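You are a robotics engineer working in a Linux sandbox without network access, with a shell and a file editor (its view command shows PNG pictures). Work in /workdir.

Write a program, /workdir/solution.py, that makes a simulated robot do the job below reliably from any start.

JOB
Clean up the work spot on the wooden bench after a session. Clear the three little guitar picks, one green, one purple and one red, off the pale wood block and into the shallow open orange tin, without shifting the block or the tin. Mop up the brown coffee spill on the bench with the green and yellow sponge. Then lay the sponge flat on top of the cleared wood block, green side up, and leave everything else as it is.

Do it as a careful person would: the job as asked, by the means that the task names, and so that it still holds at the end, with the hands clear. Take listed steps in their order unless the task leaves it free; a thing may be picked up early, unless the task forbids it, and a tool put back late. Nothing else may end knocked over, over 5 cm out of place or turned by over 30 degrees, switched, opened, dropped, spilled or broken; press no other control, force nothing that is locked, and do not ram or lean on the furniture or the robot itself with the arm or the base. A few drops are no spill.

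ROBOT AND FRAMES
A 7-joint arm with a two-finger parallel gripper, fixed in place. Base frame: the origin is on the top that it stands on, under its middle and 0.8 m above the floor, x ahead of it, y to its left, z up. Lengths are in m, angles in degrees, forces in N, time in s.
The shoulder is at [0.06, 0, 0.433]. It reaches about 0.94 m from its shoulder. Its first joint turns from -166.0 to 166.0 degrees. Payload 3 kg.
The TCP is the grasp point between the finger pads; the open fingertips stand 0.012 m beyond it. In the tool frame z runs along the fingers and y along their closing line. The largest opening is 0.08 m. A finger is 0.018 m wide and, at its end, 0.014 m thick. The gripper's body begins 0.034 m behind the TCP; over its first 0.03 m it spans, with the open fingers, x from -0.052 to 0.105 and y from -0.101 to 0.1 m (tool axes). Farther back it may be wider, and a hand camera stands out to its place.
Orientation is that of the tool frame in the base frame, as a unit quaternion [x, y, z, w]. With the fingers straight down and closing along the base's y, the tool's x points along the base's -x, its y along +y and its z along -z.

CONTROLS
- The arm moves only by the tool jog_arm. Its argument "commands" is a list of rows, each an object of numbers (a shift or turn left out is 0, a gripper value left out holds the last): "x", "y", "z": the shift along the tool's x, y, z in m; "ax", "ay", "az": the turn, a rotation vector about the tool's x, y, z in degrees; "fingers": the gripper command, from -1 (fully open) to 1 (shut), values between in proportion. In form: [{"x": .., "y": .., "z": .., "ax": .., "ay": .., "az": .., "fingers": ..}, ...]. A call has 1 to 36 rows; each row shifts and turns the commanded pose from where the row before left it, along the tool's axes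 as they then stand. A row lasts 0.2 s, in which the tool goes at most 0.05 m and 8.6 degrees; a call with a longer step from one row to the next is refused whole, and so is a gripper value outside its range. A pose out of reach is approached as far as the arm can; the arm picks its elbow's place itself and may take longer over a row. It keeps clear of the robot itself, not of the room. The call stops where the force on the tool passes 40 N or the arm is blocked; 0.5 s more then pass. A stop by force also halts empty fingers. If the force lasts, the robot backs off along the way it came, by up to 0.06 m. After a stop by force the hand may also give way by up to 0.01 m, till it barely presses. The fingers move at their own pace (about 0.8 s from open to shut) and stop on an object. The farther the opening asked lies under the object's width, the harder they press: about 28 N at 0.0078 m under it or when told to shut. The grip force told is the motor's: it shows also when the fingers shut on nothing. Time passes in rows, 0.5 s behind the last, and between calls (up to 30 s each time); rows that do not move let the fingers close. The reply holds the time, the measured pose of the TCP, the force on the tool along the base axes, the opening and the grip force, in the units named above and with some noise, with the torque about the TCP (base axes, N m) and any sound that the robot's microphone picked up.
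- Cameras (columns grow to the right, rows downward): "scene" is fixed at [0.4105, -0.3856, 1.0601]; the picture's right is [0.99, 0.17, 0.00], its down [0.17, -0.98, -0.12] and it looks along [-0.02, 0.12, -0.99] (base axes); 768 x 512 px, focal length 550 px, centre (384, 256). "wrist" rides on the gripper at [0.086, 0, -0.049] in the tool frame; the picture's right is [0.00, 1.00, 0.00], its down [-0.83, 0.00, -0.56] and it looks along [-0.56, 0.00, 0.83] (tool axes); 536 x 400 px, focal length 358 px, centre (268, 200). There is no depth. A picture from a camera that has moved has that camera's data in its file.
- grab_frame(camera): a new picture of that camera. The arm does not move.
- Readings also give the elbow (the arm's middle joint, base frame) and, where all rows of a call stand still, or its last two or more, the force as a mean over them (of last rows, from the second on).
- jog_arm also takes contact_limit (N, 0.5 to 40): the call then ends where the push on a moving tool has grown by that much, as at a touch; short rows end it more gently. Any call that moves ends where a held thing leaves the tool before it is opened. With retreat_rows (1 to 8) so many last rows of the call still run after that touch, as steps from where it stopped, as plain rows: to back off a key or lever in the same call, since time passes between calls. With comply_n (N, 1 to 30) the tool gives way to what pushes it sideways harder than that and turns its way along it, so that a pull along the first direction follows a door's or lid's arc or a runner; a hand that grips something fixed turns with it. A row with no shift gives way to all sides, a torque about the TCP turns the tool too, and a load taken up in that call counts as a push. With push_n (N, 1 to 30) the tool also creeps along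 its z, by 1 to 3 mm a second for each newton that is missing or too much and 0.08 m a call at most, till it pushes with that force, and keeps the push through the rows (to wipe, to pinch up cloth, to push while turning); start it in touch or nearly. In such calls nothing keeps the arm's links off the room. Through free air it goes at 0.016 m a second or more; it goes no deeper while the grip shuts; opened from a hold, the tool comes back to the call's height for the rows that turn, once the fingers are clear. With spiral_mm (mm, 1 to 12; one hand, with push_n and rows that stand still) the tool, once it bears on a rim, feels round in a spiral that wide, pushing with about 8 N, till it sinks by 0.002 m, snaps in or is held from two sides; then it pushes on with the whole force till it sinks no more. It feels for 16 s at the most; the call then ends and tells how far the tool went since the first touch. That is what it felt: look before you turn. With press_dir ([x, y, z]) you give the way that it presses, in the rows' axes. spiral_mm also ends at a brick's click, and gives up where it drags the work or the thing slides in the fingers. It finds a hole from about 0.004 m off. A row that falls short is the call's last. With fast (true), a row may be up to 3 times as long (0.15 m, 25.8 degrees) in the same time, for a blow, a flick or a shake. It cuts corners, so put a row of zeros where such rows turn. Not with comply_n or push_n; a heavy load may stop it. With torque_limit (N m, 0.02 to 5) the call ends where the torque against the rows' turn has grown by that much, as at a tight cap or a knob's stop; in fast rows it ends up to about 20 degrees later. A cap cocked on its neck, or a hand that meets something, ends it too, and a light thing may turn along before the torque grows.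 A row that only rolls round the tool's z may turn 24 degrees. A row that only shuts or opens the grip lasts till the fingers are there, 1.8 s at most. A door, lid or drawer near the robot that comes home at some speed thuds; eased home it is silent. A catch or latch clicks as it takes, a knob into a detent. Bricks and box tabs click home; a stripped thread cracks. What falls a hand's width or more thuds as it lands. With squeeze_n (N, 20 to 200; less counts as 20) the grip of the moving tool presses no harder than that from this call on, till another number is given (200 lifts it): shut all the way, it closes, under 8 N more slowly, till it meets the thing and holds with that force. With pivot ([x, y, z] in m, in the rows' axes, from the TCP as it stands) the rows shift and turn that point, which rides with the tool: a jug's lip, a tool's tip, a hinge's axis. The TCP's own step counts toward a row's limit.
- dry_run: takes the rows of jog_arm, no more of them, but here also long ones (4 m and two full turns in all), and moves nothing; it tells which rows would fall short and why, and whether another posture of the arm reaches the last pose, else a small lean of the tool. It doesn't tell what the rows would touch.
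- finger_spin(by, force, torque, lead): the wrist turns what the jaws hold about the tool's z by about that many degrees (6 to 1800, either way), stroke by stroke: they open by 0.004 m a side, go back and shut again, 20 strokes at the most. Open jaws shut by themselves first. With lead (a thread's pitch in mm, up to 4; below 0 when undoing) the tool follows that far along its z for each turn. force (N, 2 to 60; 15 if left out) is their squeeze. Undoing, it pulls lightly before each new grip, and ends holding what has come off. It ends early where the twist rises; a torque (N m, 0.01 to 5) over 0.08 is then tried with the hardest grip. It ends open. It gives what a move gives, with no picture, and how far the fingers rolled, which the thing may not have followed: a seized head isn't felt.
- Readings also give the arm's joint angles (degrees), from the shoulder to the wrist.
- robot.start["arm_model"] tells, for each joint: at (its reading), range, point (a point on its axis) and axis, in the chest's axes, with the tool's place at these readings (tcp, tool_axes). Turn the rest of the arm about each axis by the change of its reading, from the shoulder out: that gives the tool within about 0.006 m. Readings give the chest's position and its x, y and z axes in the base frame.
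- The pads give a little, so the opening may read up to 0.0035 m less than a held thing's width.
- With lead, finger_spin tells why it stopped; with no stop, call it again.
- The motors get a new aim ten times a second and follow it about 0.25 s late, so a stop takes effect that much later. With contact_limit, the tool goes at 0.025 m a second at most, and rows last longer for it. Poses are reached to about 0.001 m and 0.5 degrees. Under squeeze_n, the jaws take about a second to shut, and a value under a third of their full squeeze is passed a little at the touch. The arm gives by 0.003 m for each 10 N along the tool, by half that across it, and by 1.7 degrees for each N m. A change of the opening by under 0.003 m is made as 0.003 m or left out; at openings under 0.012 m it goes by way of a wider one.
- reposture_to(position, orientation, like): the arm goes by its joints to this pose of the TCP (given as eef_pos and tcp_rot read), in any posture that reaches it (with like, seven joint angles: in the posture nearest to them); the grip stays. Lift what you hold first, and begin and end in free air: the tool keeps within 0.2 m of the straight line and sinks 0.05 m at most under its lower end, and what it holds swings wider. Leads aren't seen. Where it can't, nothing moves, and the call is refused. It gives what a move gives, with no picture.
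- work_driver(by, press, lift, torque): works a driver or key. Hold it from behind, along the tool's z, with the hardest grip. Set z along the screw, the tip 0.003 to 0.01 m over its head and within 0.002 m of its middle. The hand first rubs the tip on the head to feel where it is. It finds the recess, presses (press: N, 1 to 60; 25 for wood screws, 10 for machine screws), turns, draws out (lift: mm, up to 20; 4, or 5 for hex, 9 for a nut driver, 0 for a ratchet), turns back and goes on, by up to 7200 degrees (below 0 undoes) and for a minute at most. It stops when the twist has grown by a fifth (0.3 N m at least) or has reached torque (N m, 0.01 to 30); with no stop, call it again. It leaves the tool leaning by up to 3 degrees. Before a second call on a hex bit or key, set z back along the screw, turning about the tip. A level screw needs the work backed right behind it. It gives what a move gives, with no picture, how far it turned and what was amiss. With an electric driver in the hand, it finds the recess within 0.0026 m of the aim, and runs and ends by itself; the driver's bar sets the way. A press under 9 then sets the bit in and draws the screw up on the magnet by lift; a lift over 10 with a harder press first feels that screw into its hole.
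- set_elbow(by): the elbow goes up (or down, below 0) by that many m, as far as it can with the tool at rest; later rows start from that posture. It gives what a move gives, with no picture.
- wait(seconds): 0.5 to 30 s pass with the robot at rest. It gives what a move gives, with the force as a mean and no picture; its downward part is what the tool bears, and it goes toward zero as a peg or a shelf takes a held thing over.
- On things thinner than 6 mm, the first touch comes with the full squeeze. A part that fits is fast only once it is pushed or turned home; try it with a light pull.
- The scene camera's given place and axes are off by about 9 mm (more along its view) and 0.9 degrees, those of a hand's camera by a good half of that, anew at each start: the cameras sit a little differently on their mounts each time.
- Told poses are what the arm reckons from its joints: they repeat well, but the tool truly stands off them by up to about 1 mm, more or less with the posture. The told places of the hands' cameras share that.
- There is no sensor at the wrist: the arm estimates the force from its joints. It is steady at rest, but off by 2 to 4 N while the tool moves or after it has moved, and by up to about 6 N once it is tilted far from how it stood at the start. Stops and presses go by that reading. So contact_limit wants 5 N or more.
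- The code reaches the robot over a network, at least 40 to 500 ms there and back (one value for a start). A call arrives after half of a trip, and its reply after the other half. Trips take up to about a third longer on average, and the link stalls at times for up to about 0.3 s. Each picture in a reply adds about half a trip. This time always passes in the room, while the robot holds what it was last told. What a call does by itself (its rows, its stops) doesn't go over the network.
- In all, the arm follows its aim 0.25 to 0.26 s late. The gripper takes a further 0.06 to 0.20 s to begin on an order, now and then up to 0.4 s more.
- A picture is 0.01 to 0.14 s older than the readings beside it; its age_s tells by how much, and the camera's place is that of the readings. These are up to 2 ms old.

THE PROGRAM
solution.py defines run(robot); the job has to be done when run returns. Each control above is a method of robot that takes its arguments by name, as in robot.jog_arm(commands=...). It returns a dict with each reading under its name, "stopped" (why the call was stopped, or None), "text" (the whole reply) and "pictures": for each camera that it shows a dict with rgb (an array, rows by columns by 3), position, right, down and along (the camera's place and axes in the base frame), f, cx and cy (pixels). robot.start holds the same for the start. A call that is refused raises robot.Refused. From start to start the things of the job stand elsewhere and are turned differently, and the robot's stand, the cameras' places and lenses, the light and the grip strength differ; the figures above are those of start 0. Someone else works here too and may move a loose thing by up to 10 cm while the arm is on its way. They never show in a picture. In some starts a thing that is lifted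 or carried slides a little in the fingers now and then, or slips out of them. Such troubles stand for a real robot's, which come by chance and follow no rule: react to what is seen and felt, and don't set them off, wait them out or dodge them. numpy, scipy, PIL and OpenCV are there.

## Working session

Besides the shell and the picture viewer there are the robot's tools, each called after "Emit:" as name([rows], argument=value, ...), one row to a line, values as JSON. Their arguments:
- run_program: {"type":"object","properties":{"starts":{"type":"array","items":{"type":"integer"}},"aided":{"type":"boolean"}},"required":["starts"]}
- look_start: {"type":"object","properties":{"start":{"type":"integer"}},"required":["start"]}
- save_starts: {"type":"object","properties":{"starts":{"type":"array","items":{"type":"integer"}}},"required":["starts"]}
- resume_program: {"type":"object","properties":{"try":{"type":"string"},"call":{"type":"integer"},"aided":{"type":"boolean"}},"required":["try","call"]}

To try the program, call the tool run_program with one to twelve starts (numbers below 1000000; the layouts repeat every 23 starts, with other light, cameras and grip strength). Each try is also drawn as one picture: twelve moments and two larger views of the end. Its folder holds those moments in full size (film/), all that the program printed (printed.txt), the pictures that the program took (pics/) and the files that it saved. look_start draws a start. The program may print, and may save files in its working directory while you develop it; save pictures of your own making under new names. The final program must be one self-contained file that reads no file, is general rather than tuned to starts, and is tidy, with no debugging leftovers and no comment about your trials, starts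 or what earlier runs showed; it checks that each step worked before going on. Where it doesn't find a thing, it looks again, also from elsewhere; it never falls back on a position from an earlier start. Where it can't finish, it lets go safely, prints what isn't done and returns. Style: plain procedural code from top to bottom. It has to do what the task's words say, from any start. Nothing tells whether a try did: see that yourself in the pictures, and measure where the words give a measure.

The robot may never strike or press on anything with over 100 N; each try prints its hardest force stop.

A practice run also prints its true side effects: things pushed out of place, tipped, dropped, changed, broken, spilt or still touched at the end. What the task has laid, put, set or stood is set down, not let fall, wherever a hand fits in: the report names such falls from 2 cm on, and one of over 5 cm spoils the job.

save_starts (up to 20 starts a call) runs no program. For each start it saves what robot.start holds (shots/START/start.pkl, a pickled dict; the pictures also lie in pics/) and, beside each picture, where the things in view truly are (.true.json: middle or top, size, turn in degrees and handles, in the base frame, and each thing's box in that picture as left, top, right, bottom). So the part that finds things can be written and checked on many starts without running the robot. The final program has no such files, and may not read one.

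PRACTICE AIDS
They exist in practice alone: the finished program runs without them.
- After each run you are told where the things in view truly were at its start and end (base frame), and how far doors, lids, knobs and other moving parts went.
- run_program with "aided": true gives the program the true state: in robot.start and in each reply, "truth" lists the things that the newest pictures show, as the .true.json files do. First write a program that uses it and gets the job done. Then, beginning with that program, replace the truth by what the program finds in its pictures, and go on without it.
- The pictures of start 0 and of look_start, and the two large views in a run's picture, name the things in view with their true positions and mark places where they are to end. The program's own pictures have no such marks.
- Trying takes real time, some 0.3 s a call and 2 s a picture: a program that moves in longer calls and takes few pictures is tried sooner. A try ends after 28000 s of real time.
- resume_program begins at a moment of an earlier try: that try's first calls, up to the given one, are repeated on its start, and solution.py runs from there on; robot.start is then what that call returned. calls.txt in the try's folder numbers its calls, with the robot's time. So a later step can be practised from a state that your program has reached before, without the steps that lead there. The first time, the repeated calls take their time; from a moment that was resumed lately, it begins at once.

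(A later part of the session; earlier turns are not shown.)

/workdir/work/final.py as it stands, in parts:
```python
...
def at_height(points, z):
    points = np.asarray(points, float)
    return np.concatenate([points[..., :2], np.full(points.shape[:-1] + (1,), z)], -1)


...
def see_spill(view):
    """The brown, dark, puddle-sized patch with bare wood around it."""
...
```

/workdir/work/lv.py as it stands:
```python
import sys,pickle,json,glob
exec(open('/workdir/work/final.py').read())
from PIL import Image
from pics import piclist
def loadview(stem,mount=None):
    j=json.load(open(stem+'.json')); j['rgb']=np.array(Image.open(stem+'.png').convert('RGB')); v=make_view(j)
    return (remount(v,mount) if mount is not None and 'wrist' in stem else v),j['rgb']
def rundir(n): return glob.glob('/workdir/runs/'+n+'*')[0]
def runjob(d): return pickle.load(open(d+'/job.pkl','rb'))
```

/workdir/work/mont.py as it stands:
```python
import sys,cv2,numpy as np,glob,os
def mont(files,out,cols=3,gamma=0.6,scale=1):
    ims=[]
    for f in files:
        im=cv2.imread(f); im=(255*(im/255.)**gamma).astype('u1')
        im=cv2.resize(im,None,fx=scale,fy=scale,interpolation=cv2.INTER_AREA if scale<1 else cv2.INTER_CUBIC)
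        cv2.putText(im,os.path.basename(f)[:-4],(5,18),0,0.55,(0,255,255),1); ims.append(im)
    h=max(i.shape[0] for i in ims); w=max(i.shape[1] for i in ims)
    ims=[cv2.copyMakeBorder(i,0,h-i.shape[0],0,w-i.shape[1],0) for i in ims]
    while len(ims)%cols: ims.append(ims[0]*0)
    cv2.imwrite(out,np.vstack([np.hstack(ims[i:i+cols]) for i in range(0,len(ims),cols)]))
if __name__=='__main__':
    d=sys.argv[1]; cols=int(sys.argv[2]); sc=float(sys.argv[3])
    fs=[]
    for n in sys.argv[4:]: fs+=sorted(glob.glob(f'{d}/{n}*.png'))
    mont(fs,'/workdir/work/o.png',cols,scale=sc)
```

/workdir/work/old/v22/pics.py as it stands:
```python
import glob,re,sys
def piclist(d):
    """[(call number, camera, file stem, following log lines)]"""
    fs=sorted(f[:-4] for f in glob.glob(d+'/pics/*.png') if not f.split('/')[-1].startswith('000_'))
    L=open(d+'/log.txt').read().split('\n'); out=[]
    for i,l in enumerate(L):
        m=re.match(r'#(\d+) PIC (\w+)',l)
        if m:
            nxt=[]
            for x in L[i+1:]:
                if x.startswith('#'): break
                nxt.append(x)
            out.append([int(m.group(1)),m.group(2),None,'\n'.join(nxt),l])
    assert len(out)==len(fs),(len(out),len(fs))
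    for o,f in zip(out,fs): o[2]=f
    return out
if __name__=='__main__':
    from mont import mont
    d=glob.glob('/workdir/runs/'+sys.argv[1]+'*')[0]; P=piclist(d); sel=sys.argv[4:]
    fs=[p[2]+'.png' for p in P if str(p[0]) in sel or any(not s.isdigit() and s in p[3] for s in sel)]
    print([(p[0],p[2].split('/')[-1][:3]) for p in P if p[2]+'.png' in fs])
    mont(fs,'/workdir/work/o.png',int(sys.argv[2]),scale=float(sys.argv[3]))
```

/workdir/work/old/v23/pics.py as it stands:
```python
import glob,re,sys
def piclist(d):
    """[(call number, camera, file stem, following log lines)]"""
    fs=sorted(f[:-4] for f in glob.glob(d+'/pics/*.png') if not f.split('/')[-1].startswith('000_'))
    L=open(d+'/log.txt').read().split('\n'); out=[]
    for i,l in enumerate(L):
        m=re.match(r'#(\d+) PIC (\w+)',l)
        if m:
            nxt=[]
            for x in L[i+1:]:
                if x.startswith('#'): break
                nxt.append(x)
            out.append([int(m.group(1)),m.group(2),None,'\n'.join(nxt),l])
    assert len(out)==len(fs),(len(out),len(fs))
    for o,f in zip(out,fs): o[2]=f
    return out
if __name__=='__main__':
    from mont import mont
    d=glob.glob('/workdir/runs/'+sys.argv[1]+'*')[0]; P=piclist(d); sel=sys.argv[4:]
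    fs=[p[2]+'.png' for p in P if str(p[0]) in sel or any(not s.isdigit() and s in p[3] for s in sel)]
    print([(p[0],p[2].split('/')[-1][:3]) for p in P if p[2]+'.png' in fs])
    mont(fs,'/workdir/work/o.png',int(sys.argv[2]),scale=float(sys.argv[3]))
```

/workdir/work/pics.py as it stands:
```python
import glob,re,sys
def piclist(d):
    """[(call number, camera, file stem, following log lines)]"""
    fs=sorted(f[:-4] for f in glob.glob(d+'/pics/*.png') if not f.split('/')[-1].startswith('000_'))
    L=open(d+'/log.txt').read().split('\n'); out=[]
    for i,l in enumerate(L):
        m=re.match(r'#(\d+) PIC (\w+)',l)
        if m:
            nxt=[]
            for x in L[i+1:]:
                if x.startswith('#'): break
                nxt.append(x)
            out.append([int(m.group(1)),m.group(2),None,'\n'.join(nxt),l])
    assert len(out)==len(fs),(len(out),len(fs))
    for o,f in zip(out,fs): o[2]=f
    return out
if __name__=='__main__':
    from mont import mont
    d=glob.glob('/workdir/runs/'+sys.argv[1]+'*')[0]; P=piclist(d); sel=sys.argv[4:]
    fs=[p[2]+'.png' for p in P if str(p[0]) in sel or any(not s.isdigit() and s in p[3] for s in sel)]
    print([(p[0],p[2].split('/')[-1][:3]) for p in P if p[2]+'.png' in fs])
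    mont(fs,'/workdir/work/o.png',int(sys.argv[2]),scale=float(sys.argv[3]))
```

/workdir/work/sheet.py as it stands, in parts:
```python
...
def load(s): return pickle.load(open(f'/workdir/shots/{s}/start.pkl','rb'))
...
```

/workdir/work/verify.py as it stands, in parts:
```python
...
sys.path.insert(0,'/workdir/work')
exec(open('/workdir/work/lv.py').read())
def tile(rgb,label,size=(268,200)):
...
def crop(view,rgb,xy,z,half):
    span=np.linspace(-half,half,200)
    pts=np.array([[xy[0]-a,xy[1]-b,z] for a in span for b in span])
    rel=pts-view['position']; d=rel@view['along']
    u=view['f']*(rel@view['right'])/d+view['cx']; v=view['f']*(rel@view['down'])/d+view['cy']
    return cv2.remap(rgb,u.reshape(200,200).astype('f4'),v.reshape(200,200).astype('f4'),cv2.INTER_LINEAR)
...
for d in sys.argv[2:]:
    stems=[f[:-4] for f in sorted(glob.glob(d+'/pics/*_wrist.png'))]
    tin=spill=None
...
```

View /workdir/work/o.png

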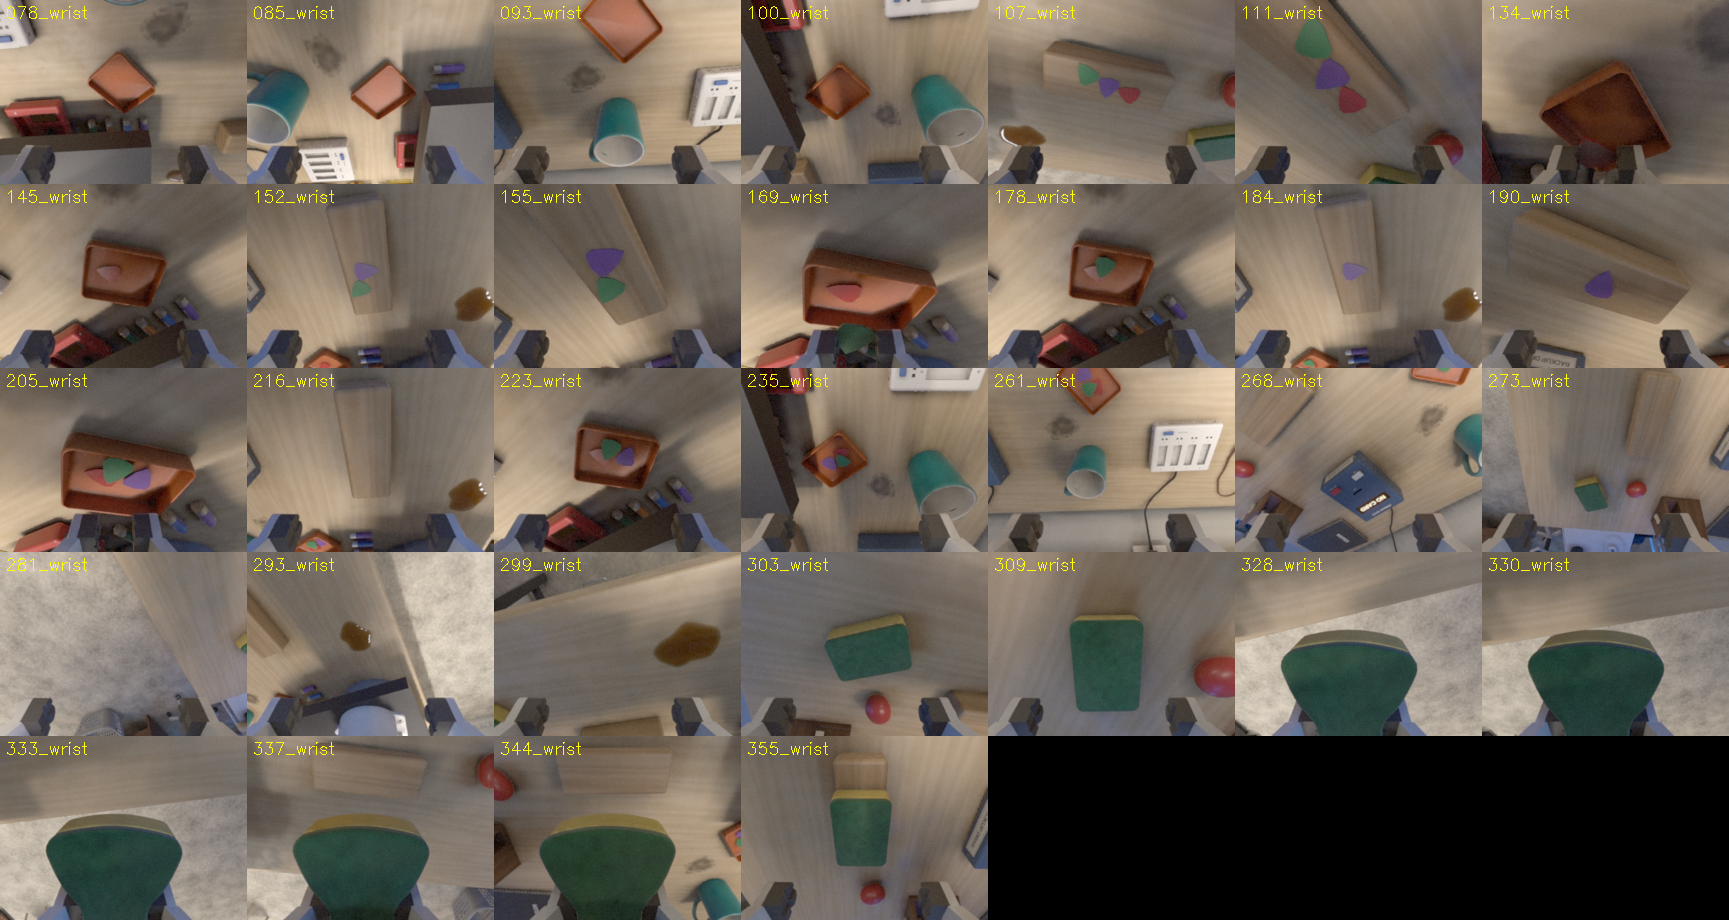

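```bash
cd /workdir/work; cat > chk317.py <<'E'
import sys
sys.path.insert(0,'/workdir/work')
exec(open('/workdir/work/lv.py').read())
d='/workdir/runs/049_start317/pics/'
v,rgb=loadview(d+'299_wrist'); p=see_spill(v)
if p is None:
    v,rgb=loadview(d+'293_wrist'); p=see_spill(v)
ims=[]
for n in ('299','328','330','333'):
    j=json.load(open(d+n+'_wrist.json')); im=cv2.imread(d+n+'_wrist.png'); im=(255*(im/255.)**0.7).astype('u1')
    rel=at_height(p['outline'],0.0)-np.array(j['position']); z=rel@np.array(j['along'])
    uv=np.column_stack([j['f']*(rel@np.array(j['right']))/z+j['cx'],j['f']*(rel@np.array(j['down']))/z+j['cy']])
    cv2.polylines(im,[np.int32(uv)],True,(255,0,255),1); cv2.putText(im,n,(5,18),0,0.6,(0,255,255),1); ims.append(im)
cv2.imwrite('o.png',np.vstack([np.hstack(ims[:2]),np.hstack(ims[2:])]))
E
python3 chk317.py
```

```text
(no output)
```

View /workdir/work/o.png

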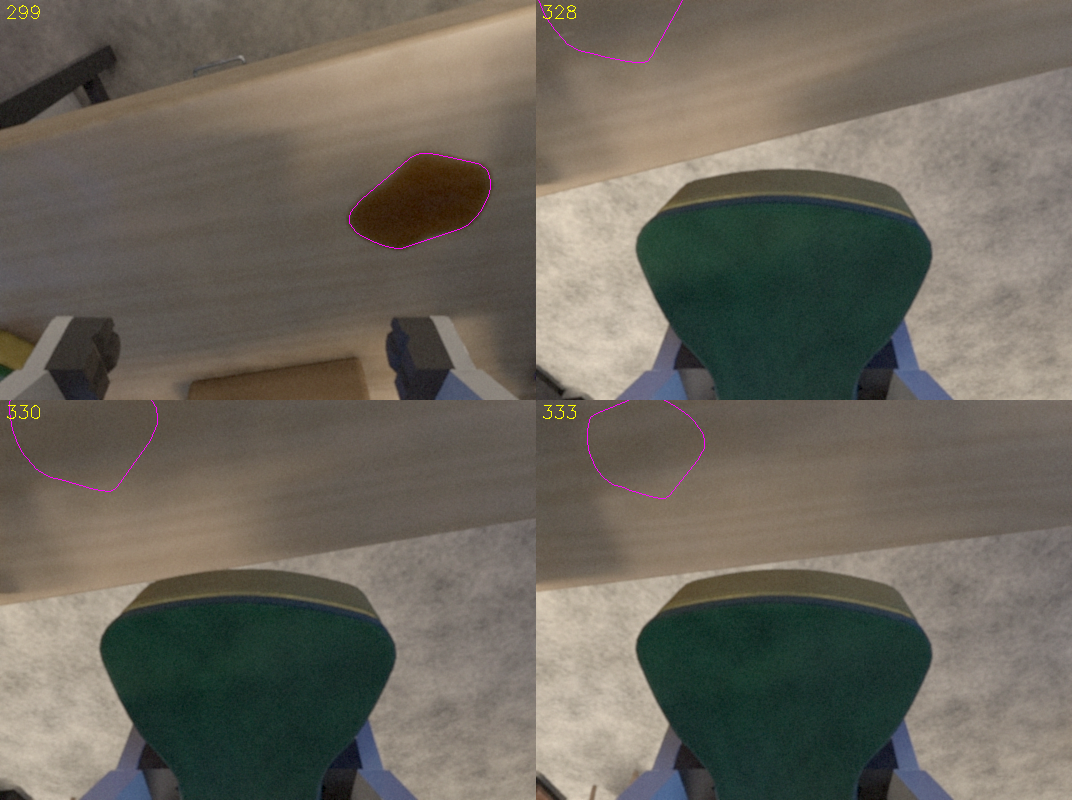

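```bash
cd /workdir; for d in runs/048_* runs/049_*; do echo -n "${d: -3}:$(ls $d/pics/*wrist.png | wc -l) "; done; echo; cd work; python3 - <<'E'
import sys; sys.path.insert(0,'/workdir/work')
from mont import mont
import glob
for run,out in (('048_start301','v1.png'),('049_start321','v2.png')):
    fs=[f for f in sorted(glob.glob(f'/workdir/runs/{run}/pics/*wrist.png')) if 62<int(f.split('/')[-1][:3])]
    mont(fs,'/workdir/work/'+out,8,scale=0.38)
E
```

```text
300:31 301:36 302:33 303:32 304:31 305:66 306:35 307:36 308:31 309:33 310:35 311:31 312:32 313:31 314:31 315:31 316:32 317:40 318:31 319:32 320:33 321:37 322:33 
```

View /workdir/work/v1.png

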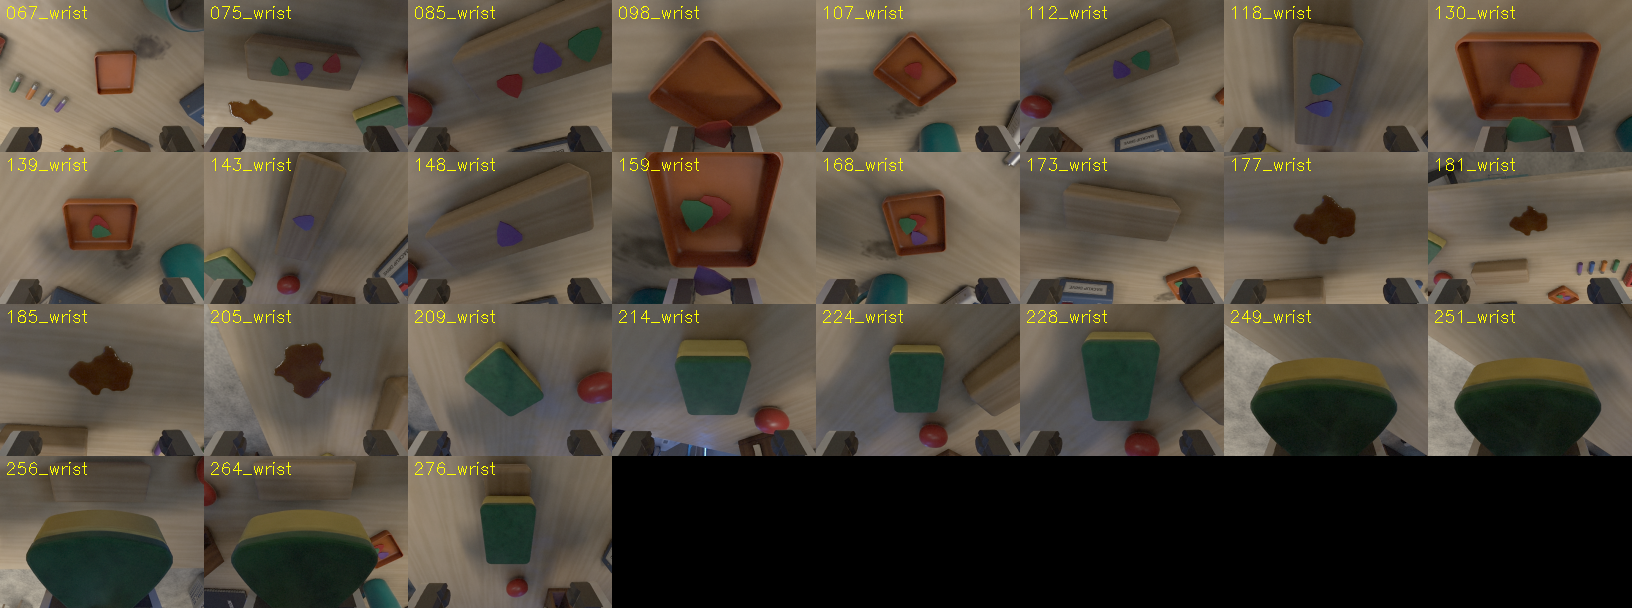

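View /workdir/work/v2.png

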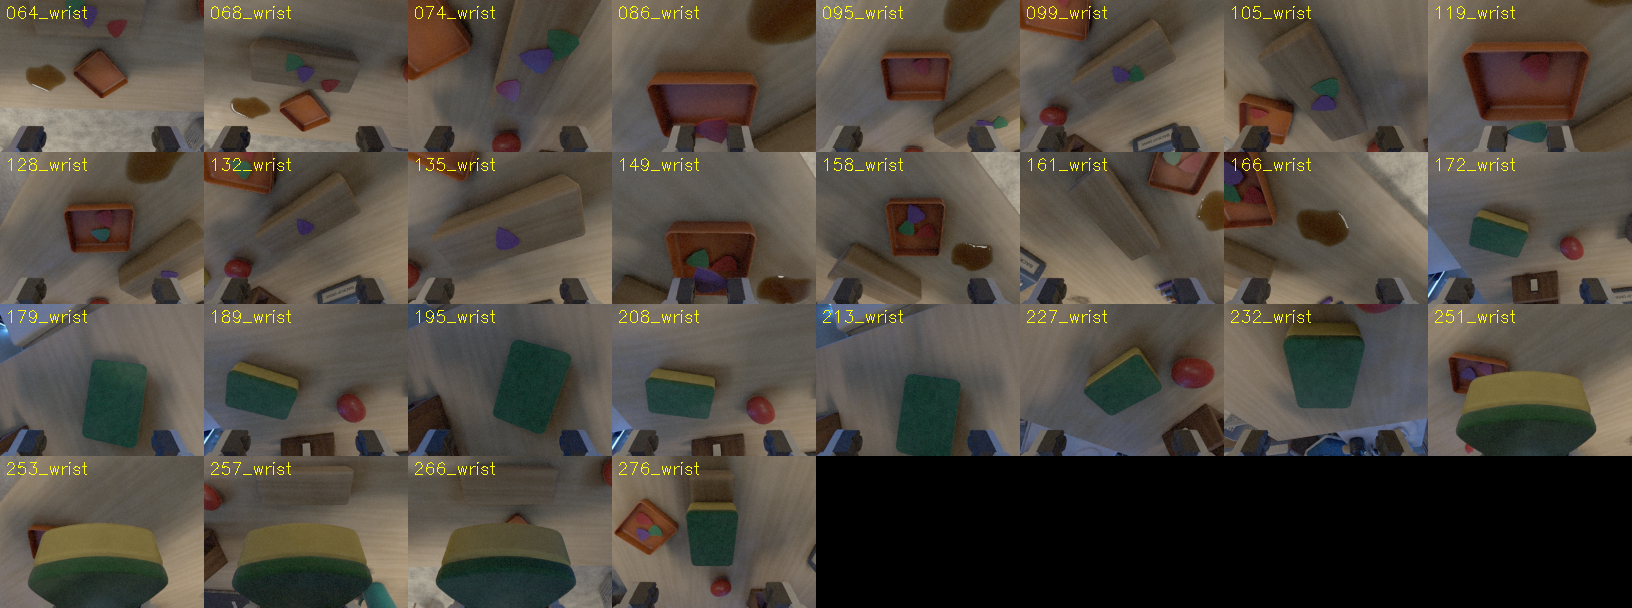

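```bash
cd /workdir/work; python3 - <<'E'
import sys; sys.path.insert(0,'/workdir/work')
from mont import mont
import glob
fs=[]
for run in ('048_start306','048_start307','048_start310'):
    f=sorted(glob.glob(f'/workdir/runs/{run}/pics/*wrist.png'))[-27:]
    fs+=f
mont(fs,'/workdir/work/o.png',9,scale=0.34)
E
cd /workdir; cmp solution.py runs/049_start322/solution.py && echo "solution.py is the tested file"; grep -nE "truth|open\(|pickle|imwrite|np\.save|np\.load" solution.py; python3 work/tidy.py 2>&1 | tail -8; wc -l solution.py
```

```text
solution.py is the tested file
long lines []
unused top ['run']
box_points UNDEFINED {'spacing'}
['        print(f"Stopped, as {trouble}.")', '        print(f"The hand couldn\'t be drawn back, as {trouble}.")', '    print("Not done, or not seen to be: " + "; ".join(undone) + "." if undone else "All done.")']
1779 solution.py
```

View /workdir/work/o.png

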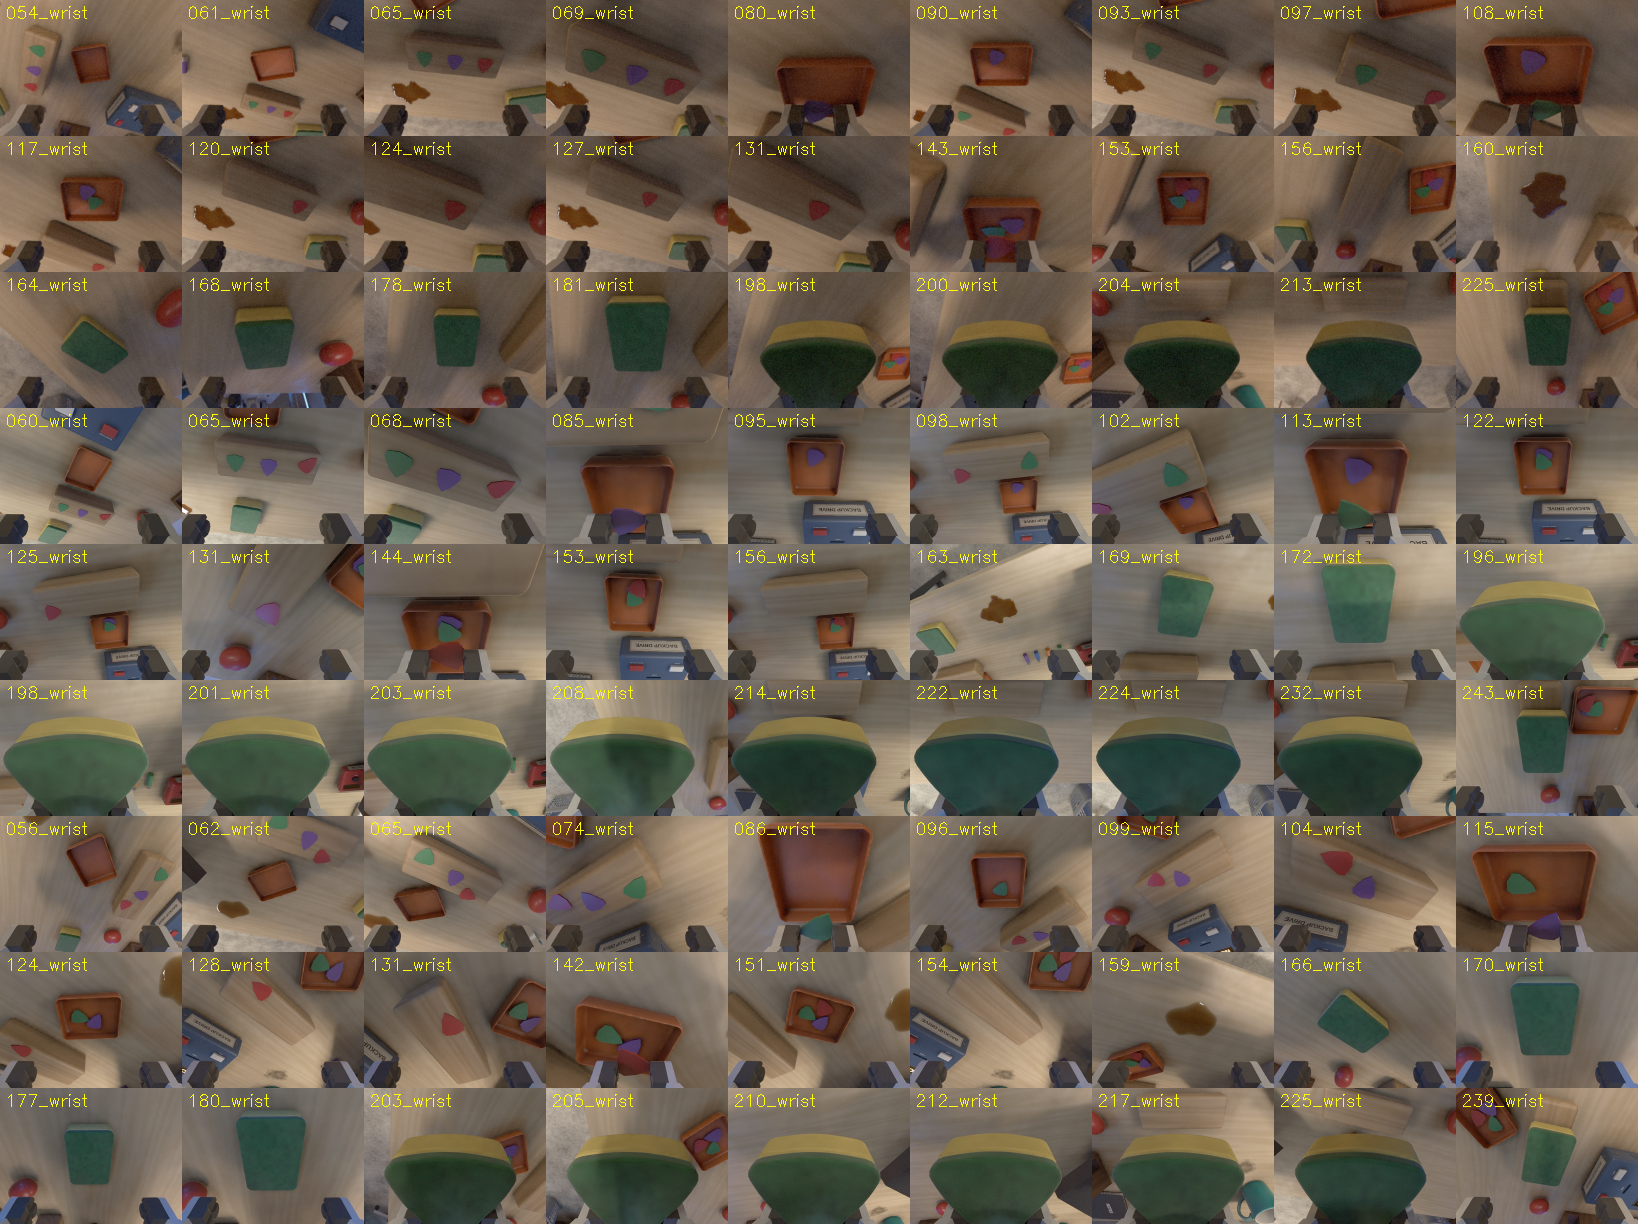

